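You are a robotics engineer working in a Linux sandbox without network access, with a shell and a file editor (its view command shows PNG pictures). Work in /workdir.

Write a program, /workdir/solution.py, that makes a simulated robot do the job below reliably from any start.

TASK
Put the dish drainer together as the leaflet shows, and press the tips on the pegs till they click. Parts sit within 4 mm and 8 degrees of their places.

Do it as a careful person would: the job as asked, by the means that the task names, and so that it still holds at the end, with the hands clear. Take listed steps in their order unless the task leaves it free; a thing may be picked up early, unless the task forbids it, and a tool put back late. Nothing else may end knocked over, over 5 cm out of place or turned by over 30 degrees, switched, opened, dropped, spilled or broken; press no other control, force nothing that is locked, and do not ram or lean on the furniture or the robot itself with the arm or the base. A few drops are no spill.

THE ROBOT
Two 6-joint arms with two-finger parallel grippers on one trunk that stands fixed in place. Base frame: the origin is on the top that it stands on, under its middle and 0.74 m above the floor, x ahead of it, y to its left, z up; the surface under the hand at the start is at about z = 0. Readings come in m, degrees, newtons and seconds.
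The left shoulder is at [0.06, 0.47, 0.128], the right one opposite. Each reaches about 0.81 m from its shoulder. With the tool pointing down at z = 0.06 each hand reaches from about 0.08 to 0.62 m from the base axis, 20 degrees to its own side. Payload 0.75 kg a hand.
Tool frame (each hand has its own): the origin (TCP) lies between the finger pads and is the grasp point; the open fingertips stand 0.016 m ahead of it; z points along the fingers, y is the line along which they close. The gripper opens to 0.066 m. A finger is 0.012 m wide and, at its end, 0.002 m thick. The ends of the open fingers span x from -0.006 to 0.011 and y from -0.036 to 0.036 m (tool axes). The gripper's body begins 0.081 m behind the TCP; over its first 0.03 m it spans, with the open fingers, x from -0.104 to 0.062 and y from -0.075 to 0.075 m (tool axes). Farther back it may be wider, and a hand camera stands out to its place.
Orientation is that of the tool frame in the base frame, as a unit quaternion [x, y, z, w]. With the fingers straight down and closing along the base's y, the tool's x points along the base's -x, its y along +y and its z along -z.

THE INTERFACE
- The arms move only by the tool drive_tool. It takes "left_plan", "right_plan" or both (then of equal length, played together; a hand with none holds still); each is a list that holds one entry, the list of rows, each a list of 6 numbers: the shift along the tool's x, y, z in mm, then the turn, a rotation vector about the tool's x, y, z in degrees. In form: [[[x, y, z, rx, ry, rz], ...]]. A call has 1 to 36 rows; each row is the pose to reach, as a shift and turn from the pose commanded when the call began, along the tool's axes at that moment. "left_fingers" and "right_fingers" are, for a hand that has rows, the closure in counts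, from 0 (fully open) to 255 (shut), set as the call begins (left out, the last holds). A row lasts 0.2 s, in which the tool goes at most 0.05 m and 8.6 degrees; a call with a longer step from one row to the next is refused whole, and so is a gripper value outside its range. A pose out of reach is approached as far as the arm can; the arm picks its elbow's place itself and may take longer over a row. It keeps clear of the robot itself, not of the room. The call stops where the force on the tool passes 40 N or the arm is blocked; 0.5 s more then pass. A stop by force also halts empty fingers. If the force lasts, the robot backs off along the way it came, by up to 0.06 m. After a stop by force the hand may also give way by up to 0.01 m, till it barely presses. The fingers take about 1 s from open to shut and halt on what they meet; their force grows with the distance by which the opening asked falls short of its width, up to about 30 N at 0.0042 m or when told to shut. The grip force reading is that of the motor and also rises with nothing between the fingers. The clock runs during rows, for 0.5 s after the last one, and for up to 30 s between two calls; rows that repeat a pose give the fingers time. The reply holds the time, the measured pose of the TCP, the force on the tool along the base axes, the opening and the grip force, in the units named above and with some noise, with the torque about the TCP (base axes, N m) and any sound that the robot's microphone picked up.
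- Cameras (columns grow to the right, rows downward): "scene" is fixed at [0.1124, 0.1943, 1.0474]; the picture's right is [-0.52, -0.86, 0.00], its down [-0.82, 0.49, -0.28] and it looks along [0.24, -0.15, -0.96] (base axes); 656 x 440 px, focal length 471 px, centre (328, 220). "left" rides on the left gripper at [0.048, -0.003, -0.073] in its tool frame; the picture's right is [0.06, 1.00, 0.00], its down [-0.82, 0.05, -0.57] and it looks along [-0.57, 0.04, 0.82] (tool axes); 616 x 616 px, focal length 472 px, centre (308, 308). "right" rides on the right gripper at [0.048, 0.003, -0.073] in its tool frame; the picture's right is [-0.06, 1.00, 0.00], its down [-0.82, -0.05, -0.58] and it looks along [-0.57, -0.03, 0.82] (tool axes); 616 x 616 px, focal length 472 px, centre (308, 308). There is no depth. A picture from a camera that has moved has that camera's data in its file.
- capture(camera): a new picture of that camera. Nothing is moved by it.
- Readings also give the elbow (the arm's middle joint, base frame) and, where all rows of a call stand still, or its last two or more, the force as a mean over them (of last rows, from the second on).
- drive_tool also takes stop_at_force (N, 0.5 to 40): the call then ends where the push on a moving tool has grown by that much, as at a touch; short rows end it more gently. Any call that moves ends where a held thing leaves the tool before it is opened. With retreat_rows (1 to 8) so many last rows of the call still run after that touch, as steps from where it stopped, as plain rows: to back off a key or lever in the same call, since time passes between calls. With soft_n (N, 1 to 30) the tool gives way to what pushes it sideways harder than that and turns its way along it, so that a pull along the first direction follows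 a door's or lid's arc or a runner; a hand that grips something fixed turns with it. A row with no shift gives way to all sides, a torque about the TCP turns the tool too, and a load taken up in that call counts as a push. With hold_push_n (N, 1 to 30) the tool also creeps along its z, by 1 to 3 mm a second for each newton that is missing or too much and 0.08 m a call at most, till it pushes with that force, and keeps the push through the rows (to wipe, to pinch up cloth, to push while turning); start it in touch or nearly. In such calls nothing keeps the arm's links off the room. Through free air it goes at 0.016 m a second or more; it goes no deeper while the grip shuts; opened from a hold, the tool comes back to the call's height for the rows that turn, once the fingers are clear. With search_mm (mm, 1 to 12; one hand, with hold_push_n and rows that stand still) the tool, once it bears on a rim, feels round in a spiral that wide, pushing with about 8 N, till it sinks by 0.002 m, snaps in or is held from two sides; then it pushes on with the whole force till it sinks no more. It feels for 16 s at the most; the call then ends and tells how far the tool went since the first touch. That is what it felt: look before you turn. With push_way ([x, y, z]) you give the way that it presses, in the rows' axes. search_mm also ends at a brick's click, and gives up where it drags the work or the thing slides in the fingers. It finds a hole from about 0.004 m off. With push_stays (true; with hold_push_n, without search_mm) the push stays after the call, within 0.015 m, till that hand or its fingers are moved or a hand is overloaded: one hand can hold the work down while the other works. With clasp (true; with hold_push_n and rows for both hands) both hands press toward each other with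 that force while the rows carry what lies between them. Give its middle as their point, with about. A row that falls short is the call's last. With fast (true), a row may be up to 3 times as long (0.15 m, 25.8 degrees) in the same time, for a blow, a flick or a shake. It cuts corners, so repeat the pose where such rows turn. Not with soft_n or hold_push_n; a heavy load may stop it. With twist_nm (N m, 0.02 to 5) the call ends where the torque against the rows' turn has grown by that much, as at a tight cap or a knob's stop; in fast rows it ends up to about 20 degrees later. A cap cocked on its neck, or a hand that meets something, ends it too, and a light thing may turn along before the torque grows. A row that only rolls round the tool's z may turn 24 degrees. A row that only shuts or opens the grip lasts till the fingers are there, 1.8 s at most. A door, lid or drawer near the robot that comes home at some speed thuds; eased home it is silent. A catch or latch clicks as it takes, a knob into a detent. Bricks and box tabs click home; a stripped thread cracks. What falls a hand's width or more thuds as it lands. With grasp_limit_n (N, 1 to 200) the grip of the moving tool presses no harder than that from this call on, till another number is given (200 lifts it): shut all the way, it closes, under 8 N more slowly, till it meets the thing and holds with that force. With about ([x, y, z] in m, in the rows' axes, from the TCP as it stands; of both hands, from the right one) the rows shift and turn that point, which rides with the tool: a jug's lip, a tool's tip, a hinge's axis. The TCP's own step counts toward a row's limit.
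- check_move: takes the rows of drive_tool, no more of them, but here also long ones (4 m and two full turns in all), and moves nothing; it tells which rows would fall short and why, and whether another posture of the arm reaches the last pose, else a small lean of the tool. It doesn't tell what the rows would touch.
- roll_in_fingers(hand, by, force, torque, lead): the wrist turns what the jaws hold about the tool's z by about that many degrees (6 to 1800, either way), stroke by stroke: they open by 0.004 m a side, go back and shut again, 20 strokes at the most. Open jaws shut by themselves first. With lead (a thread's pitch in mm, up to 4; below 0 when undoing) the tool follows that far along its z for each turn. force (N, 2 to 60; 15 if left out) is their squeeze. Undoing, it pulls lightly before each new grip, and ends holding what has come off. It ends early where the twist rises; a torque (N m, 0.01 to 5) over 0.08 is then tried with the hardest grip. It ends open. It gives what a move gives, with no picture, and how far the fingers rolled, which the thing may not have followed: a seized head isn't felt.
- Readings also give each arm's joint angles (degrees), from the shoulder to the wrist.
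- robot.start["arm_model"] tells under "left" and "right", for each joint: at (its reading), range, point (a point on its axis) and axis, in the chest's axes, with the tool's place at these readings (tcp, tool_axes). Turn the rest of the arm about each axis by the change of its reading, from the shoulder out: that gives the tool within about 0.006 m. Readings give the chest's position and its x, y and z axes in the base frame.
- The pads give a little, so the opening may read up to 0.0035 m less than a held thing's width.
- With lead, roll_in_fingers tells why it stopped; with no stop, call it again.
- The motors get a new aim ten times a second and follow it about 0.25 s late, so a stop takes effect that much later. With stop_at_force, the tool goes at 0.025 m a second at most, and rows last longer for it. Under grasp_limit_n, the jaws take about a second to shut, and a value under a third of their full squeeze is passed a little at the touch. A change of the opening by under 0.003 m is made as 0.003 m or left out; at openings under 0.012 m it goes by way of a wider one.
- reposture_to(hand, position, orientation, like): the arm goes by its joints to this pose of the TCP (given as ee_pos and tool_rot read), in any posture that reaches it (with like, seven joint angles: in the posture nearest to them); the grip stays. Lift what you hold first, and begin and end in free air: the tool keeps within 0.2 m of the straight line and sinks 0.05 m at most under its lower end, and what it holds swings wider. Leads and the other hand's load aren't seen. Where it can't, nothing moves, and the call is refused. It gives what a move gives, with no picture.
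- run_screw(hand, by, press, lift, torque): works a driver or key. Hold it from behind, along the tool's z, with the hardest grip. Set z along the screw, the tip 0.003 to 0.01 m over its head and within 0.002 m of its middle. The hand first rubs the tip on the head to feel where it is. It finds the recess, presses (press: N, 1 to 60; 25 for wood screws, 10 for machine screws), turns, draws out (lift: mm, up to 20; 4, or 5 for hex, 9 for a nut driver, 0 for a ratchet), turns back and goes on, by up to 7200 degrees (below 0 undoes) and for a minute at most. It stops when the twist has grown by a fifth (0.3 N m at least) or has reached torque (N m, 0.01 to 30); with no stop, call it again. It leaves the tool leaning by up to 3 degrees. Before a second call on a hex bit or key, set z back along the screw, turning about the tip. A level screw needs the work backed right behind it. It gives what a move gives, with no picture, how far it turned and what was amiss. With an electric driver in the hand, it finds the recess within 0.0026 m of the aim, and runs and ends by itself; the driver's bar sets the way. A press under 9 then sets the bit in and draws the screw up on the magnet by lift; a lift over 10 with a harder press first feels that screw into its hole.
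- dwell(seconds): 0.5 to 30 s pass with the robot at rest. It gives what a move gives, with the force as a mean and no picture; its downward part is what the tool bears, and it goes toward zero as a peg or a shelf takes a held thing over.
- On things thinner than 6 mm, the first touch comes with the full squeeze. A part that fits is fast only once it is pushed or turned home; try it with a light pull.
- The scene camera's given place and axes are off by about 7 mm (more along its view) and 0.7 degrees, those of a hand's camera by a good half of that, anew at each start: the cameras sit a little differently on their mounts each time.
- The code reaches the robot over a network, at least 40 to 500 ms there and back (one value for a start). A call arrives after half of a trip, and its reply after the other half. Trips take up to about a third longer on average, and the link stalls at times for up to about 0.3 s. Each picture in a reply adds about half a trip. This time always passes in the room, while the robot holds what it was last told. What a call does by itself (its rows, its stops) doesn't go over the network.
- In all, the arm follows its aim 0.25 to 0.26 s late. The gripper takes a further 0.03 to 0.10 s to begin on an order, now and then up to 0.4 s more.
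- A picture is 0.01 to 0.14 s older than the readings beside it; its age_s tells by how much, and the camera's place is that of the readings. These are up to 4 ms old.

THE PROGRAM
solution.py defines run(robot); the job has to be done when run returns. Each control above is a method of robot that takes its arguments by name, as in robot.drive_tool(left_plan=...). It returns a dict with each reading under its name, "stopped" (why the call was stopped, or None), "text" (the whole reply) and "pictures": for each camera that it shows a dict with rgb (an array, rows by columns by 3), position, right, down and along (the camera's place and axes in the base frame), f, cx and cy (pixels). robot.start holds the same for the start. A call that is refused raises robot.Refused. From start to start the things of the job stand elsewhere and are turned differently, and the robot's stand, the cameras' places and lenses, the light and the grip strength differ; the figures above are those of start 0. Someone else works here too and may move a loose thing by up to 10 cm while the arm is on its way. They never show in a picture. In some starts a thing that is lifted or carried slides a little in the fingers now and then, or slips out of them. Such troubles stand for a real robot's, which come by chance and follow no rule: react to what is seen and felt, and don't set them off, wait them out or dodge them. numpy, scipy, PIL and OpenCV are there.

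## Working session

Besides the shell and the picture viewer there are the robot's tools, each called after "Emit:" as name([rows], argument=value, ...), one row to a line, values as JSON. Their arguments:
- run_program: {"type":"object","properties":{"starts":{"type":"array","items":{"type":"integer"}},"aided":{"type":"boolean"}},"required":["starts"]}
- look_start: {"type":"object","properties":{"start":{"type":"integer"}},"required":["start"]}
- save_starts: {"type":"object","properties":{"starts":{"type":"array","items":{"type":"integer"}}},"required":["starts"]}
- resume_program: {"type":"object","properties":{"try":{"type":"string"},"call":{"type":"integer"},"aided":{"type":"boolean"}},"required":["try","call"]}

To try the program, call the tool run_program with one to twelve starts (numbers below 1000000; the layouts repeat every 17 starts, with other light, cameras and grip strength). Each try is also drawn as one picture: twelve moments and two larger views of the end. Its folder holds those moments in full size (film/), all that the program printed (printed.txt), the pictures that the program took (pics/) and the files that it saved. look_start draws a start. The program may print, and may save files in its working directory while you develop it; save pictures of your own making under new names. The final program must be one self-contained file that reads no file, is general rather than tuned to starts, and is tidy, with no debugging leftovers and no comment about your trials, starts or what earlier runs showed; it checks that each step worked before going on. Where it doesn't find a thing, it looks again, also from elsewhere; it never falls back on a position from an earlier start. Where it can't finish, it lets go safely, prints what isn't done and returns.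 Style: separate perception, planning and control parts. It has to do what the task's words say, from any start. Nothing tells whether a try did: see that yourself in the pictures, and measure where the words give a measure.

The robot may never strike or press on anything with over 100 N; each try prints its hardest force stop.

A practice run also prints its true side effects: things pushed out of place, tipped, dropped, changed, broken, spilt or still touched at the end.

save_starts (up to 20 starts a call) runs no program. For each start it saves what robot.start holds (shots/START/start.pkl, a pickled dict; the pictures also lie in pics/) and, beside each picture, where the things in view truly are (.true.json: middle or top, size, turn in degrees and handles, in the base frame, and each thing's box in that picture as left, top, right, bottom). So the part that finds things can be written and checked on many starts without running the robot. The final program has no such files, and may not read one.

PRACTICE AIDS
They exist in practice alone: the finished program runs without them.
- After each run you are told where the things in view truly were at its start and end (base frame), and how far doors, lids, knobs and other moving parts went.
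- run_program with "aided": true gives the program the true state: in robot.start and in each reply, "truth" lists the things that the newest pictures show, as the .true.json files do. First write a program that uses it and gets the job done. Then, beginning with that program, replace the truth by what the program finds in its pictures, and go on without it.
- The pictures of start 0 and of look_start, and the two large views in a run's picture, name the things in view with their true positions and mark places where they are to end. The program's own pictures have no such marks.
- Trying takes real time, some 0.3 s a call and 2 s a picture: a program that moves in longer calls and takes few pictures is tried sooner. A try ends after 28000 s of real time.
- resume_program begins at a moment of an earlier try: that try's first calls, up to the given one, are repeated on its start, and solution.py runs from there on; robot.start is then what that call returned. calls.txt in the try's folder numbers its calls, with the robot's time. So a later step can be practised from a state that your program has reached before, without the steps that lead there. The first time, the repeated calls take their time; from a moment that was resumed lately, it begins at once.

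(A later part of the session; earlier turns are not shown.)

```bash
cd /workdir && cat src/c_vision.py src/d_belief.py
```

```text
# ======================================================================================
# Perception 1: matching a shape's edges to one picture.
# ======================================================================================

def sample(image, uv):
    uv = np.asarray(uv, np.float32)
    flat = uv.reshape(-1, 2)
    padded = np.zeros((-(-len(flat) // 1024) * 1024, 2), np.float32)
    padded[:len(flat)] = flat
    values = cv2.remap(image, padded.reshape(-1, 1024, 2), None, cv2.INTER_LINEAR)
    return values.reshape((-1,) + image.shape[2:])[:len(flat)].reshape(uv.shape[:-1] + image.shape[2:])


class Lens:
    """A pinhole camera. up: the room's upward way in its frame; blocked: pixels that the robot fills."""

    def __init__(self, f, centre, blocked, up):
        self.f, self.centre, self.blocked, self.up = f, centre, blocked, up
        self.size = np.array(blocked.shape[::-1])

    def project(self, Q):
        return self.centre + self.f * Q[..., :2] / np.maximum(Q[..., 2:], 1e-3)

    def ray(self, uv):
        uv = np.asarray(uv, float)
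        return np.concatenate([(uv - self.centre) / self.f, np.ones(uv.shape[:-1] + (1,))], -1)

    def frames(self, Q, border=3):
        uv = self.project(Q)
        return (Q[..., 2] > 0.02) & (uv > border).all(-1) & (uv < self.size - 1 - border).all(-1)

    def shows(self, Q):
        inside = self.frames(Q)
        at = np.where(inside[..., None], self.project(Q), 0).astype(int)
        return inside & (self.blocked[at[..., 1], at[..., 0]] == 0)

    def block(self, Q, margin):
        """Marks the pixels of the convex body with the corners Q."""
        if Q[:, 2].min() > 0.004:
            hull = cv2.convexHull(self.project(Q).round().astype(np.int32))
            cv2.fillConvexPoly(self.blocked, hull, 1)
            cv2.polylines(self.blocked, [hull], True, 1, int(2 * margin) + 1)


class Shot(Lens):
    """A picture with its camera, and its colour gradients relative to the local brightness."""

    def __init__(self, picture):
        self.rgb = np.asarray(picture['rgb'])[..., :3]
        self.given = pose(picture['position'], from_axes([picture[key] for key in ('right', 'down', 'along')]))
        super().__init__(picture['f'], np.array([picture['cx'], picture['cy']]) - 0.5,
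                         np.zeros(self.rgb.shape[:2], np.uint8), self.given[2, :3])
        self.smooth = cv2.GaussianBlur(self.rgb.astype(np.float32), (0, 0), 0.8)
        self.gx = cv2.Sobel(self.smooth, cv2.CV_32F, 1, 0) / 8
        self.gy = cv2.Sobel(self.smooth, cv2.CV_32F, 0, 1) / 8
        self.level = cv2.GaussianBlur(self.smooth.mean(2), (0, 0), 1.5) + 25
        slope = np.hypot(self.gx.mean(2), self.gy.mean(2)) / self.level
        self.noise = max(0.004, 1.6 * float(np.median(slope)))
        self.fields = {}

    def firmness(self, slope):
        """How surely a gradient of this size is an edge, from 0 to 1."""
        x = np.maximum(slope - self.noise, 0) / 0.014
        return x / (1 + x)

    def field(self, blur, tint):
        """Blurred edge directions: as doubled angles, so that clutter cancels, and as steps in one colour."""
        key = (round(2 * np.log2(blur)), *tint)
        if key not in self.fields:
            xx, yy, xy = ((a * b).mean(2) for a, b in ((self.gx, self.gx), (self.gy, self.gy), (self.gx, self.gy)))
            gain = self.firmness(np.sqrt(xx + yy) / self.level) / (xx + yy + 1e-9)
            step = np.dstack([self.gx @ tint, self.gy @ tint])
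            size = np.linalg.norm(step, axis=2, keepdims=True) + 1e-9
            field = np.dstack([gain * (xx - yy), gain * 2 * xy, step / size * self.firmness(size / self.level[..., None])])
            field = (field * (self.blocked == 0)[..., None]).astype(np.float32)
            field = (cv2.GaussianBlur(field, (0, 0), blur) - cv2.blur(field, (int(3 * blur) * 2 + 1,) * 2)) * max(1.6, blur)
            self.fields[key] = field / np.maximum(np.linalg.norm(field, axis=2, keepdims=True) / 1.3, 1)
        return self.fields[key]


SWELL, SWELL_PIXELS = 0.15 * MM, 0.25  # how much thicker or thinner than its shape a thing may look


class Edges:
    """The edge samples of a shape that a picture shows. covers: (shape, pose) of what may hide them."""

    def __init__(self, shot, shape, M, covers=(), most=900, whole=False):
        i, hue, unsigned, outward = shape.edges(M, shot.up)
        Q = apply(M, shape.points[i])
        along = shape.tangents[i] @ M[:3, :3].T * shape.span[i, None]
        length = np.linalg.norm(shot.project(Q + along / 2) - shot.project(Q - along / 2), axis=1)
        keep = np.flatnonzero((Q[:, 2] > 0.02) if whole else shot.shows(Q))
        self.share = len(keep) / max(len(Q), 1)
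        spacing = max(2.5, np.minimum(length[keep], 8).sum() / most)
        marks = np.floor(np.cumsum(np.minimum(length[keep], spacing)) / spacing)
        keep = keep[np.diff(marks, prepend=0) > 0]
        keep = keep[~shape.hides(M, Q[keep])]
        self.share /= max(len(keep), 1)
        for cover, place in covers:
            keep = keep[~cover.hides(place, Q[keep])]
        self.share *= len(keep)
        self.shot, self.M, self.tint = shot, M, shape.tint
        self.points, self.tangents = shape.points[i[keep]], shape.tangents[i[keep]]
        self.hue, self.unsigned = hue[keep].astype(np.float32), unsigned[keep].astype(np.float32)
        self.length = np.clip(length[keep], spacing, max(spacing, 8))
        self.swell = outward[keep] * np.hypot(SWELL_PIXELS, SWELL * shot.f / Q[keep, 2])

    def __len__(self):
        return len(self.points)

    def linear(self, M):
        """Pixels, unit normals, and the pixels' travel along these for a small motion of the shape."""
        R, Q = M[:3, :3], apply(M, self.points)
        uv = self.shot.project(Q)
        t = unit(self.shot.project(Q + self.tangents @ R.T * 1e-4) - uv)
        n = np.c_[-t[:, 1], t[:, 0]]
        depth = np.maximum(Q[:, 2:], 1e-3)
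        push = np.c_[n, -(n * Q[:, :2] / depth).sum(1)] * self.shot.f / depth @ R
        return uv, n, np.c_[push, np.cross(self.points, push)]

    def candidates(self, uv, n, reach):
        """Offsets along the normals of the steps that the picture has there, and their firmness."""
        shot, s = self.shot, np.arange(-reach - 1, reach + 2)
        t = np.c_[n[:, 1], -n[:, 0]]
        line = uv[:, None] + s[:, None] * n[:, None]
        strip = line + np.array([-1.3, 0, 1.3])[:, None, None, None] * t[:, None]
        gx, gy = sample(shot.gx, strip).mean(0), sample(shot.gy, strip).mean(0)
        across = gx * n[:, None, :1] + gy * n[:, None, 1:]
        aslant = np.abs((gx * t[:, None, :1] + gy * t[:, None, 1:]).mean(2))
        step = (np.maximum((across * self.hue[:, None]).sum(2), 0) + self.unsigned[:, None] * np.abs(across.mean(2)))
        a, b, c = step[:, :-2], step[:, 1:-1], step[:, 2:]
        slope = (b - 0.7 * aslant[:, 1:-1]) / np.maximum(sample(shot.level, line[:, 1:-1]), 25)
        firm = shot.firmness(slope) * ((b >= a) & (b > c)) * (sample(shot.blocked, line[:, 1:-1]) == 0)
        offset = s[1:-1] + np.clip(0.5 * (a - c) / np.minimum(a - 2 * b + c, -1e-6), -0.5, 0.5)
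        best = np.argsort(-firm, 1)[:, :max(2, int(reach * 0.7))]
        return np.take_along_axis(offset, best, 1), np.take_along_axis(firm, best, 1)

    def scan(self, poses, blur):
        """The mean edge evidence at each of many poses near the one that these edges were taken at."""
        _, n, _ = self.linear(self.M)
        sign = np.clip(self.hue @ self.tint / max(self.tint @ self.tint, 1e-9), -1, 1)[:, None]
        facing = np.c_[np.c_[n[:, 0] ** 2 - n[:, 1] ** 2, 2 * n[:, 0] * n[:, 1]] * (1 - 0.7 * np.abs(sign)), sign * n]
        facing = (facing * (self.length / self.length.sum())[:, None]).astype(np.float32)
        lens = np.array([[self.shot.f, 0, self.shot.centre[0]], [0, self.shot.f, self.shot.centre[1]], [0, 0, 1]])
        rows = (lens @ poses[:, :3]).astype(np.float32).transpose(1, 0, 2)
        points, merits = np.c_[self.points, np.ones(len(self))].astype(np.float32).T, []
        for k in range(0, len(poses), 10000):
            u, v, depth = rows[:, k:k + 10000] @ points
            values = cv2.remap(self.shot.field(blur, self.tint), u / depth, v / depth, cv2.INTER_LINEAR)
            merits.append(values.reshape(len(values), -1) @ facing.ravel())
        return np.concatenate(merits)


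class Match:
    """A fitted pose M. information and pull: what the picture alone says about a small motion from it.

    score: how much of the edges in view was found; seen: their length in pixels; share: how much of
    the shape is in view; strain: the squared distance from the expected pose in standard deviations."""

    def __init__(self, M, information=np.zeros((6, 6)), pull=np.zeros(6), score=0.0, seen=0.0, share=0.0, strain=0.0):
        self.M, self.information, self.pull = M, information, pull
        self.score, self.seen, self.share, self.strain = score, seen, share, strain


EDGE_RUN = 30.0  # pixels of edge that count as one independent measurement


def refine(shot, shape, start, expected, covariance, covers=(), widths=(4.0, 2.5, 1.5, 0.9, 0.6)):
    """Fits a pose near start, held toward the expected one; matches are soft and narrow step by step."""
    M, stiffness, edges, step = start, np.eye(7), None, np.zeros(7)
    stiffness[:6, :6] = np.linalg.inv(covariance)
    for k, width in enumerate(widths):
        if k in (0, len(widths) - 2):
            edges = Edges(shot, shape, M, covers, 400 if k < len(widths) - 2 else 900)
        if len(edges) < 8:
            return Match(start)
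        uv, n, J = edges.linear(M)
        offsets, firm = edges.candidates(uv, n, int(3 * width + 1.5))
        J, away = np.c_[J, edges.swell], np.r_[step_of(inverse(expected) @ M), 0]
        step[:6] = 0
        for _ in range(8):
            share = firm ** 2 * np.exp(-0.5 * ((offsets - (J @ step)[:, None]) / width) ** 2)
            total = share.sum(1)
            target = (share * offsets).sum(1) / (total + 1e-12)
            weight = total / (total + 0.12) * edges.length / EDGE_RUN / (0.35 + 0.25 * width) ** 2
            information = J.T @ (J * weight[:, None])
            step = np.linalg.solve(information + stiffness, J.T @ (weight * target) - stiffness @ away)
        M = M @ motion(step[:6])
    found = (firm * np.exp(-0.5 * ((offsets - (J @ step)[:, None]) / 0.8) ** 2)).max(1)
    away = away + step
    shape_only = information[:6, :6] - np.outer(information[:6, 6], information[6, :6]) / (information[6, 6] + 1)
    return Match(M, shape_only, (J.T @ (weight * (target - J @ step)))[:6],
                 float(found @ edges.length / edges.length.sum()), float(edges.length.sum()), edges.share,
                 float(away @ stiffness @ away))


def locate(shot, shape, expected, covariance, covers=(), tries=3):
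    """Finds a shape anywhere that the covariance of its expected pose allows."""
    edges = Edges(shot, shape, expected, covers, 160)
    if len(edges) < 8:
        return Match(expected)
    uv, _, J = edges.linear(expected)
    _, _, J_along = Edges.linear(turned_edges(edges, expected), expected)
    root = np.linalg.cholesky(covariance)
    travel = root.T @ (J.T @ J + J_along.T @ J_along) @ root / len(edges)
    sizes, modes = np.linalg.eigh(travel)
    sizes = np.sqrt(np.maximum(sizes, 0))
    starts = [expected]
    if sizes[-1] > 1.5:
        spacing = 2.5
        while np.prod(2 * np.floor(3 * sizes / spacing) + 1) > 9000:
            spacing *= 1.15
        ticks = [np.arange(-(3 * s // spacing), 3 * s // spacing + 1) * spacing / max(s, 1e-9) for s in sizes]
        grid = np.stack(np.meshgrid(*ticks), -1).reshape(-1, 6)
        grid = grid[(grid ** 2).sum(1) < 14]
        steps = grid @ (root @ modes).T
        moves = np.tile(np.eye(4), (len(steps), 1, 1))
        moves[:, :3, :3], moves[:, :3, 3] = Rotation.from_rotvec(steps[:, 3:]).as_matrix(), steps[:, :3]
        merit = edges.scan(expected @ moves, 1.5 if spacing < 3.5 else 2.5 if spacing < 6 else 4.0)
        merit -= 0.002 * (grid ** 2).sum(1)
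        starts = [expected] * (tries > 1)
        for _ in range(tries):
            best = merit.argmax()
            if np.isfinite(merit[best]) and (tries == 1 or grid[best].any()):
                starts.append(expected @ moves[best])
            merit[np.linalg.norm((grid - grid[best]) * sizes, axis=1) < 2.2 * spacing] = -np.inf
    matches = [refine(shot, shape, start, expected, covariance, covers) for start in starts]
    return max(matches, key=lambda m: m.score * min(1.0, m.seen / edges.length.sum()) ** 0.5 - 0.002 * m.strain)


def turned_edges(edges, M):
    """The same samples with tangents at right angles in the picture, to measure travel along the edges."""
    other = copy.copy(edges)
    other.tangents = unit(np.cross(edges.tangents, edges.points - inverse(M)[:3, 3]))
    return other


# ======================================================================================
# Perception 2: one Kalman filter over the arms' errors, the cameras and all things.
# ======================================================================================

JOINT_DOUBT = np.radians([1.0, 0.6, 1.5, 2.0, 2.0, 2.5])
JOINT_DRIFT = np.radians([0.02, 0.02, 0.02, 0.03, 0.03, 0.03])


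class Belief:
    """A tree of uncertain poses. Its roots are the table (None) and the two tools.

    A tool lies where its arm's readings put it once each joint's unknown offset is added."""

    def __init__(self, linkages):
        self.linkages = linkages
        self.P = np.zeros((0, 0))
        self.slot, self.parent, self.local, self.offsets, self.angles = {}, {}, {}, {}, {}
        for side, linkage in linkages.items():
            self.offsets[side], self.angles[side] = np.zeros(6), linkage.solve(linkage.first_tool)
            self.renew(side, np.diag(JOINT_DOUBT ** 2))

    def renew(self, name, covariance):
        if name not in self.slot:
            self.slot[name] = slice(len(self.P), len(self.P) + 6)
            self.P = np.pad(self.P, (0, 6))
        own = self.slot[name]
        self.P[own] = self.P[:, own] = 0
        self.P[own, own] = covariance

    def put(self, name, parent, local, covariance):
        self.parent[name], self.local[name] = parent, local
        self.renew(name, covariance)

    def loosen(self, name, covariance):
        self.P[self.slot[name], self.slot[name]] += covariance

    def state(self):
        return self.P.copy(), dict(self.parent), dict(self.local), dict(self.offsets)

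    def restore(self, state):
        self.P, self.parent, self.local, self.offsets = state

    def joints(self, side):
        return self.angles[side] + self.offsets[side]

    def pose(self, name):
        if name is None:
            return np.eye(4)
        if name in self.linkages:
            return self.linkages[name].tool(self.joints(name))
        return self.pose(self.parent[name]) @ self.local[name]

    def sensitivity(self, name):
        """How a pose moves, in its own frame, with each of the filter's unknowns."""
        J = np.zeros((6, len(self.P)))
        if name in self.linkages:
            back = adjoint(pose(rotation=self.pose(name)[:3, :3].T))
            J[:, self.slot[name]] = back @ self.linkages[name].jacobian(self.joints(name))
        elif name is not None:
            J = adjoint(inverse(self.local[name])) @ self.sensitivity(self.parent[name])
            J[:, self.slot[name]] += np.eye(6)
        return J

    def between(self, frame, name):
        M = inverse(self.pose(frame)) @ self.pose(name)
        return M, self.sensitivity(name) - adjoint(inverse(M)) @ self.sensitivity(frame)

    def expect(self, frame, name):
        """The pose of a thing in the frame of another, with its covariance."""
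        M, J = self.between(frame, name)
        return M, J @ self.P @ J.T + spread(0.02, 0.005)

    def attach(self, name, parent, turned=np.eye(4)):
        """From now on the thing moves with this parent."""
        M, J = self.between(parent, name)
        change = np.eye(len(self.P))
        change[self.slot[name]] = adjoint(inverse(turned)) @ J
        self.P = change @ self.P @ change.T
        self.parent[name], self.local[name] = parent, M @ turned

    def learn(self, frame, name, match):
        """Takes in a measured pose of a thing in a frame, by an iterated update."""
        total = np.zeros(len(self.P))
        for _ in range(3):
            M, J = self.between(frame, name)
            gain = self.P @ J.T @ np.linalg.inv(np.eye(6) + match.information @ J @ self.P @ J.T)
            wanted = gain @ (match.information @ (step_of(inverse(M) @ match.M) + J @ total) + match.pull)
            self.shift(wanted - total)
            total = wanted
        self.P = self.P - gain @ match.information @ J @ self.P
        self.P = (self.P + self.P.T) / 2

    def shift(self, steps):
        for name, own in self.slot.items():
            if name in self.linkages:
                self.offsets[name] = self.offsets[name] + steps[own]
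            else:
                self.local[name] = self.local[name] @ motion(steps[own])
```

```bash
cd /workdir && cat src/e_world.py src/f_search.py
```

```text
# ======================================================================================
# Perception 3: the world as far as it is known, kept up from readings and pictures.
# ======================================================================================

SIDES = ('left', 'right')
LEAST_SCORE, GOOD_SCORE = 0.22, 0.45
ROUND = ('peg', 'tip')
DEPTHS = {'hoop holder': 24, 'peg holder': 24, 'base': 20, 'cup': 86, 'peg': 10}  # mm that a part sits in each
FLIPS = {**dict.fromkeys(('base', 'peg holder'), spin('z', 180)),
         **{kind: pose(2 * SHAPES[kind].middle) @ spin('y', 180) for kind in ('cup', 'divider', 'peg', 'tip')}}


def other(side):
    return SIDES[1 - SIDES.index(side)]


def freedom(kind):
    """For each of its axes, whether a turn about it makes any difference to a thing."""
    return np.array([1, 1, 0.002 if kind in ROUND else 1])


def body_shape(body):
    return Shape(*[prism.loft() for prism in body.prisms])


def finger_shape(side):
    sections = np.vstack([FINGER[:1] * [1, 0, 0, 0, 0], FINGER + [0, -1.5, 1.5, -0.5, 1.5]])
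    return Shape(Loft(finger_rings(0, side, sections)[::-1], pitch=50))


ROBOT_SHAPES = {body: body_shape(body) for body in (UPPER_ARM, FOREARM, PALM, SHOULDER_STAND, TRUNK)}
FINGER_SHAPES = {side: finger_shape(side) for side in (1, -1)}


class World:
    """kinds: what each named thing is. lost: the things whose place isn't known, with all that sits in them.

    hinted: those of them that have a place to be confirmed, each with how much better it fits so than the other way round.
    last_seen: where each lost thing was, if it was ever found.
    haunts: (parent, pose on it) where a part was first taken from and where it was last to go."""

    def __init__(self, robot):
        start = robot.start
        chest = pose(start['chest position'], from_axes(start['chest axes']))
        self.linkages = {side: Linkage(start['arm_model'][side], chest) for side in SIDES}
        self.belief = Belief(self.linkages)
        self.kinds, self.gaps, self.mounts, self.lenses = {}, {}, {}, {}
        for side in SIDES:
            shot = Shot(start['pictures'][side])
            self.gaps[side], self.lenses[side] = start[f'{side}_finger_gap'], (shot.f, shot.centre, shot.blocked.shape)
            self.mounts[side] = inverse(self.linkages[side].first_tool) @ shot.given
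            self.belief.put(f'{side} camera', side, self.mounts[side], spread(2.8, 0.45))
        self.mounts['scene'] = Shot(start['pictures']['scene']).given
        self.belief.put('scene camera', None, self.mounts['scene'], spread((6, 6, 12), 0.7))
        self.claims, self.clicks = {side: [] for side in SIDES}, 0
        self.take_stock()

    def take_stock(self):
        for kind in ('base', 'leaflet', 'hoop holder', 'peg holder', 'cup'):
            self.add(kind, kind, None, np.eye(4), flat_spread(30, 10))
        for k in range(len(HOLDER_PEGS)):
            self.add(f'tip {k + 1}', 'tip', None, np.eye(4), flat_spread(30, 0))
        self.lost, self.hinted, self.last_seen = set(self.kinds), {}, {}
        self.haunts = {}
        for k, x in enumerate(HOLDER_HOOPS):
            self.add(f'hoop {k + 1}', 'tall hoop', 'hoop holder', pose((x * MM, 0, HOLDER_Z * MM)), spread(0.4, (0.3, 1.2, 0.3)))
        for k, x in enumerate(HOLDER_PEGS):
            self.add(f'peg {k + 1}', 'peg', 'peg holder', pose((x * MM, 0, HOLDER_Z * MM)), spread(0.4, (1, 1, 0.01)))
        self.add('divider', 'divider', 'peg holder', pose((HOLDER_DIVIDER * MM, 0, HOLDER_Z * MM)),
                 spread((1.5, 0.5, 0.5), (1.5, 0.5, 0.5)))

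    def listen(self, reply):
        self.clicks += any('heard' in line and ('snap' in line or 'click' in line) for line in reply['text'].split('\n'))

    def read(self, reply):
        self.listen(reply)
        for side in SIDES:
            T = pose(reply[f'{side}_ee_pos'], Rotation.from_quat(reply[f'{side}_tool_rot']).as_matrix())
            self.note_tool(side, T)
            self.gaps[side] = reply[f'{side}_finger_gap']

    def note_tool(self, side, T):
        q = self.linkages[side].solve(T)
        travel = np.abs(q - self.belief.angles[side]).max()
        self.belief.loosen(side, np.diag(JOINT_DRIFT ** 2) * travel)
        self.belief.angles[side] = q

    def add(self, name, kind, parent, local, covariance):
        self.kinds[name] = kind
        self.belief.put(name, parent, local, covariance)

    def chain(self, name):
        """The thing after all that it sits in."""
        return self.chain(self.belief.parent[name]) + [name] if name in self.kinds else []

    def depth(self, name):
        return DEPTHS.get(self.kinds.get(self.belief.parent[name]), 0) * MM

    def lose(self, name):
        self.belief.attach(name, None)
        self.lost.add(name)
        self.last_seen[name] = self.pose(name)

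    def known(self):
        return [name for name in self.kinds if (self.lost - set(self.hinted)).isdisjoint(self.chain(name))]

    def standing(self, without=None):
        """The known things that no hand carries, but for one thing and what sits in it."""
        return [name for name in self.known() if without not in self.chain(name) and not self.holder(self.chain(name)[0])]

    def of_kind(self, kind):
        return [name for name in self.kinds if self.kinds[name] == kind]

    def children(self, parent):
        return [name for name in self.kinds if self.belief.parent[name] == parent]

    def pose(self, name):
        return self.belief.pose(name)

    def middle(self, name):
        return apply(self.pose(name), SHAPES[self.kinds[name]].middle)

    def shape(self, name):
        kind, parent = self.kinds[name], self.belief.parent[name]
        if kind == 'tip' and parent in SIDES:
            return tip_shape(float(np.clip(round(self.gaps[parent] / MM + 0.8, 1), 16, TIP_WIDTH)))
        return SHAPES[kind]

    def load(self, side):
        return next(iter(self.children(side)), None)

    def holder(self, name):
        return self.belief.parent[name] if self.belief.parent[name] in SIDES else None

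    def room_round(self, name, T):
        """The least gap to the other known things that a thing would have at this pose."""
        balls = BODIES[self.kinds[name]].balls()
        return min([BODIES[self.kinds[thing]].gaps(moved(inverse(self.pose(thing)) @ T, balls)).min()
                    for thing in self.standing(name)], default=1.0)

    def arm_bodies(self, side, q):
        frames = self.linkages[side].frames(q)
        return [(UPPER_ARM, frames[1]), (FOREARM, frames[2]), (PALM, frames[-1] @ Linkage.FLANGE)]

    def fixed_bodies(self):
        return [(TRUNK, np.eye(4))] + [(SHOULDER_STAND, pose(linkage.shoulder)) for linkage in self.linkages.values()]

    def arm_shapes(self, side):
        fingers = [(FINGER_SHAPES[s], self.pose(side) @ pose((0, s * self.gaps[side] / 2, 0))) for s in (1, -1)]
        return fingers + [(ROBOT_SHAPES[body], T) for body, T in self.arm_bodies(side, self.belief.joints(side))]

    def robot_shapes(self, camera):
        arms = [item for side in SIDES if side != camera for item in self.arm_shapes(side)]
        return arms + [(ROBOT_SHAPES[body], T) for body, T in self.fixed_bodies()]

    def covers(self, camera, name=None):
        """All that may hide the named thing from a camera, as shapes with their poses in the room."""
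        things = [(SHAPES[self.kinds[thing]], self.pose(thing)) for thing in self.known() if thing != name]
        return things + self.robot_shapes(camera)

    def block_fingers(self, lens, side):
        mount, doubt = self.belief.expect(side, f'{side} camera')
        margin = 4 + 1.5 * lens.f * np.sqrt(np.diag(doubt)[:3].max()) / 0.09
        for s in (1, -1):
            rings = apply(inverse(mount), finger_rings(self.gaps[side], s) * MM)
            for k in range(len(rings) - 1):
                lens.block(rings[k:k + 2].reshape(-1, 3), margin)

    def lens(self, side):
        f, centre, size = self.lenses[side]
        lens = Lens(f, centre, np.zeros(size, np.uint8), UP)
        self.block_fingers(lens, side)
        return lens

    def develop(self, camera, picture):
        """Makes a picture the current one: the belief's 'picture' is then its camera's frame."""
        shot = Shot(picture)
        shot.camera = camera
        swung = np.eye(4) if camera in SIDES else inverse(self.mounts[camera]) @ shot.given
        self.belief.put('picture', f'{camera} camera', swung, spread(0.3, 0.06))
        if camera in SIDES:
            self.note_tool(camera, shot.given @ inverse(self.mounts[camera]))
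            self.block_fingers(shot, camera)
        else:
            back = inverse(self.pose('picture'))
            for shape, T in self.robot_shapes(camera):
                for loft in shape.lofts:
                    shot.block(apply(back @ T, loft.vertices), 5)
        return shot

    def covers_in(self, shot, name=None):
        back = inverse(self.pose('picture'))
        return [(shape, back @ T) for shape, T in self.covers(shot.camera, name)]

    def match(self, shot, name, slack=0.0):
        M, covariance = self.belief.expect('picture', name)
        return locate(shot, self.shape(name), M, covariance + slack, self.covers_in(shot, name))

    def slack(self, name):
        """How far a thing may have shifted unnoticed, for where it is."""
        parent, turning = self.belief.parent[name], freedom(self.kinds[name])
        if parent in SIDES:
            return spread(3, 6 * turning, inverse(self.belief.local[name])[:3, 3])
        if parent is None:
            return flat_spread(6, 3 * turning[2]) if lean_of(self.pose(name)) < 1 else spread(4, 4 * turning)
        return spread((1.0, 0.8, 0.3) if name in ('cup', 'divider') else (0.4, 0.4, 0.1), 1.8 * turning, (0, 0, 0.01))

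    def set_down(self, name, parent, local):
        """Notes that a part was let go in a seat."""
        self.belief.put(name, parent, local, np.zeros((6, 6)))
        self.belief.loosen(name, self.slack(name))

    def misfit(self, name, place):
        """How far a part is from a pose in the room: its middle in m, and in degrees."""
        T, middle = inverse(place) @ self.pose(name), SHAPES[self.kinds[name]].middle
        twist = 0 if self.kinds[name] in ROUND else abs((yaw_of(T) + 90) % 180 - 90)
        return np.linalg.norm(apply(T, middle) - middle), np.hypot(lean_of(T), twist)

    def see(self, shot, name, least=LEAST_SCORE):
        """Measures a thing where it is expected, or near. Gives its score: 0 if it isn't there, None if out of view."""
        match = self.match(shot, name)
        if match.seen < 60 or match.share < 0.12:
            return None
        if match.score < GOOD_SCORE or match.strain > 18:
            wider = self.match(shot, name, self.slack(name))
            gain = wider.score * min(1.0, wider.seen / match.seen) - match.score + (0.08 if match.strain > 18 else 0)
            if gain > 0.05 + 20 / match.seen and wider.score > least + 0.05 and wider.strain < 25:
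                self.belief.loosen(name, self.slack(name))
                match = wider
        if match.score < least or match.strain > 30:
            return 0.0 if match.share > 0.35 else None
        self.belief.learn('picture', name, match)
        return match.score

    def see_chain(self, shot, name, least=LEAST_SCORE):
        """Measures what a thing sits in, then the thing."""
        return [self.see(shot, thing, least) for thing in self.chain(name)][-1]

    def choose_way_round(self, shot, name):
        """Of a thing that looks much the same from both ends, takes the way round that fits better."""
        fits, flip = [], FLIPS[self.kinds[name]]
        for turned in (np.eye(4), flip):
            before = self.belief.state()
            self.belief.attach(name, None, turned)
            fits.append(sum(self.see(shot, thing) or 0 for thing in [name] + self.children(name)))
            self.belief.restore(before)
        note('  way round', name, fits, self.hinted[name])  # dev
        lead = self.hinted[name] + fits[0] - fits[1]
        if lead < 0:
            self.belief.attach(name, None, flip)
        self.hinted[name] = abs(lead)

    def tallness(self, shot, hoop):
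        """How much better a hoop fits as a tall one than as a low one."""
        M, covariance = self.belief.expect('picture', hoop)
        covers = self.covers_in(shot, hoop)
        tall, low = (locate(shot, SHAPES[kind], M, covariance, covers).score for kind in ('tall hoop', 'low hoop'))
        return tall - low


# ======================================================================================
# Perception 4: searching a picture for things whose place isn't known.
# ======================================================================================

WORK_AREA = np.array([[0.02, -0.66], [0.78, 0.62]])
HINT_SCORE = 0.32
GRAIN = {'leaflet': 0.014, 'base': 0.011, 'hoop holder': 0.008, 'peg holder': 0.008, 'cup': 0.0045,
         'tall hoop': 0.005, 'low hoop': 0.005, 'divider': 0.006, 'peg': 0.004, 'tip': 0.004}


class Rest:
    """A way for a thing to rest on a level face, and the yaws (degrees) that then look different."""

    def __init__(self, kind, tilt=np.eye(4), yaws=(0, 360)):
        shape = SHAPES[kind]
        self.kind, self.pose = kind, raised(tilt, -apply(tilt, shape.vertices)[:, 2].min())
        self.middle = apply(self.pose, shape.middle)
        self.yaw_step = 1.3 * GRAIN[kind] / shape.reach * (yaws[1] > yaws[0])
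        self.yaws = np.arange(*np.radians(yaws), self.yaw_step) if self.yaw_step else np.zeros(1)

    def at(self, places, yaws):
        """Poses with the middle at each of the places, for each of the yaws."""
        T = np.repeat(about(2, yaws) @ pose(-self.middle) @ self.pose, len(places), 0)
        T[:, :3, 3] += np.tile(places, (len(yaws), 1))
        return T

    def behind(self, T, eye):
        """The resting pose that looks from the eye as the pose T does."""
        ray = apply(T, SHAPES[self.kind].middle) - eye
        place = eye + ray * (self.middle[2] - eye[2]) / ray[2]
        return self.at([place], np.radians([yaw_of(T @ inverse(self.pose))]))[0]


# The first of each kind's rests is the one that it has if nothing has upset it.
RESTS = {
    'leaflet': [Rest('leaflet', yaws=(-135, -45))], 'base': [Rest('base')],
    'hoop holder': [Rest('hoop holder', yaws=(0, 180))], 'peg holder': [Rest('peg holder')],
    'cup': [Rest('cup', yaws=(0, 180)), Rest('cup', spin('y', 90)), Rest('cup', spin('x', 90)),
            Rest('cup', spin('x', 180), (0, 180))],
    'tip': [Rest('tip', yaws=(0, 0)), Rest('tip', spin('y', 90)), Rest('tip', spin('y', 180), (0, 0))],
    'tall hoop': [Rest('tall hoop', spin('y', 90))], 'low hoop': [Rest('low hoop', spin('y', 90))],
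    'peg': [Rest('peg', spin('y', 90.7))], 'divider': [Rest('divider', spin('x', 90))],
}
# A part that has fallen may also lean on something.
LEANS = {kind: [Rest(kind, spin(axis, degrees)) for degrees in (12, 38, 64, 116, 142, 168)]
         for kind, axis in (('tall hoop', 'y'), ('low hoop', 'y'), ('peg', 'y'), ('divider', 'x'))}


def grid_over(area, step, z):
    x, y = np.meshgrid(*[np.arange(low, high, step) for low, high in area.T])
    return np.c_[x.ravel(), y.ravel(), np.full(x.size, z)]


def in_plain_view(world, shot, points):
    Q = apply(inverse(world.pose('picture')), points)
    shown = shot.shows(Q)
    for shape, M in world.covers_in(shot):
        shown[shown] = ~shape.hides(M, Q[shown])
    return shown


def sweep(world, shot, rest, places, most):
    """The likeliest poses of a thing that rests in a given way, with its middle at one of the places."""
    shape, back, grain = SHAPES[rest.kind], inverse(world.pose('picture')), GRAIN[rest.kind]
    sectors = np.array_split(rest.yaws, int(np.ceil(np.ptp(rest.yaws) / 0.5)) or 1)
    tiles = np.unique(np.floor(unit(apply(back, places))[:, :2] / 0.25), axis=0, return_inverse=True)[1].ravel()
    merits, poses = [np.zeros(0)], [np.zeros((0, 4, 4))]
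    for near in (places[tiles == tile] for tile in np.unique(tiles)):
        for sector in sectors:
            M = back @ rest.at(near.mean(0, keepdims=True), sector.mean(keepdims=True))[0]
            edges = Edges(shot, shape, M, most=70, whole=True)
            if len(edges) >= 6:
                T = rest.at(near, sector)
                merit = edges.scan(back @ T, max(1.3, grain * shot.f / apply(M, shape.middle)[2]))
                best = np.argsort(-merit)[:60]
                merits.append(merit[best])
                poses.append(T[best])
    merits, poses, chosen = np.concatenate(merits), np.concatenate(poses), []
    corners = poses[:, :3, :3] @ shape.vertices[::len(shape.vertices) // 8].T + poses[:, :3, 3:]
    while len(chosen) < most and len(merits) and np.isfinite(merits.max()):
        best = merits.argmax()
        chosen.append(poses[best])
        merits[np.linalg.norm(corners - corners[best], axis=1).max(1) < 4 * grain] = -np.inf
    return chosen


def levels_under(world, places):
    """About how high a fallen part would lie at each of the places."""
    inside = [(np.abs(apply(inverse(world.pose(name)), places)[:, :2]) < BODIES[name].high[:2]).all(1)
              for name in ('base', 'hoop holder', 'peg holder') if name in world.known()]
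    return np.where(np.any(inside, 0), 0.022, 0.0)


def doubt_about_middle(kind, T, shift_mm, turn_degrees):
    """The covariance of a pose from its standard deviations along the room's axes."""
    carry = np.r_[1, 1, 1, freedom(kind)][:, None] * adjoint(pose(SHAPES[kind].middle, T[:3, :3].T))
    return carry @ spread(shift_mm, turn_degrees) @ carry.T


def sightings(world, shot, rest, area, fallen):
    """(match, pose in the room) for the likeliest places of a thing in a picture."""
    shape, grain, camera = SHAPES[rest.kind], GRAIN[rest.kind], world.pose('picture')
    back = inverse(camera)
    places = grid_over(area, 1.3 * grain, rest.middle[2])
    places[:, 2] += fallen * levels_under(world, places)
    places = places[shot.frames(apply(back, places)) if shape.reach > 0.15 else in_plain_view(world, shot, places)]
    if not len(places):
        return []
    doubt = np.sqrt(np.diag(world.belief.expect(None, 'picture')[1]))
    tilt, depth = np.degrees(doubt[3:].max()) + 7 * fallen, doubt[:3].max() / MM + 6 * fallen
    near = (grain / MM * 0.8, grain / MM * 0.8, depth + 0.3), (tilt, tilt, np.degrees(0.6 * rest.yaw_step) + 0.01)
    covers, found = world.covers_in(shot), []
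    for T in sweep(world, shot, rest, places, 5 if fallen else 8):
        match = locate(shot, shape, back @ T, doubt_about_middle(rest.kind, T, *near), covers, 1)
        found.append((match, camera @ match.M if fallen else rest.behind(camera @ match.M, camera[:3, 3])))
    return found


def spot(world, shot, name, ruled_out=(), area=WORK_AREA):
    """Searches a picture for a lost thing, and puts it where it is likeliest. True if there is such a place."""
    kind, fallen = world.kinds[name], name in world.haunts
    rests = RESTS[kind] + LEANS.get(kind, []) if fallen else RESTS[kind][:1]
    found = [sighting for rest in rests for sighting in sightings(world, shot, rest, area, fallen)]
    for match, T in sorted(found, key=lambda item: -item[0].score * min(1.0, item[0].share / 0.6)):
        if match.score < HINT_SCORE or match.share < 0.35 or world.room_round(name, T) < (-0.012 if fallen else -0.005):
            continue
        if any(kind == wrong and np.linalg.norm(apply(T, SHAPES[kind].middle) - place) < 0.02 for wrong, place in ruled_out):
            continue
        if not fallen and name in world.last_seen and T[:3, 0] @ world.last_seen[name][:3, 0] < 0:
            T = T @ spin('z', 180)
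        doubt = flat_spread(15, 0 if kind in ROUND else 5) + spread(2, 0.5) * (kind == 'leaflet')
        world.add(name, kind, None, T, doubt_about_middle(kind, T, 10, (8, 8, 5)) if fallen else doubt)
        world.hinted[name] = 0.0
        return True
    return False


def look_again(world, shot, name):
    """Makes sure from a near picture how a thing that was hinted at rests, and which way round."""
    if name in world.haunts and not world.hinted[name]:
        del world.hinted[name]
        spot(world, shot, name, area=world.middle(name)[:2] + [[-0.04], [0.04]])
        world.hinted[name] = 0.0
    if world.kinds[name] in FLIPS and (name in world.haunts or name not in world.last_seen):
        world.choose_way_round(shot, name)
```

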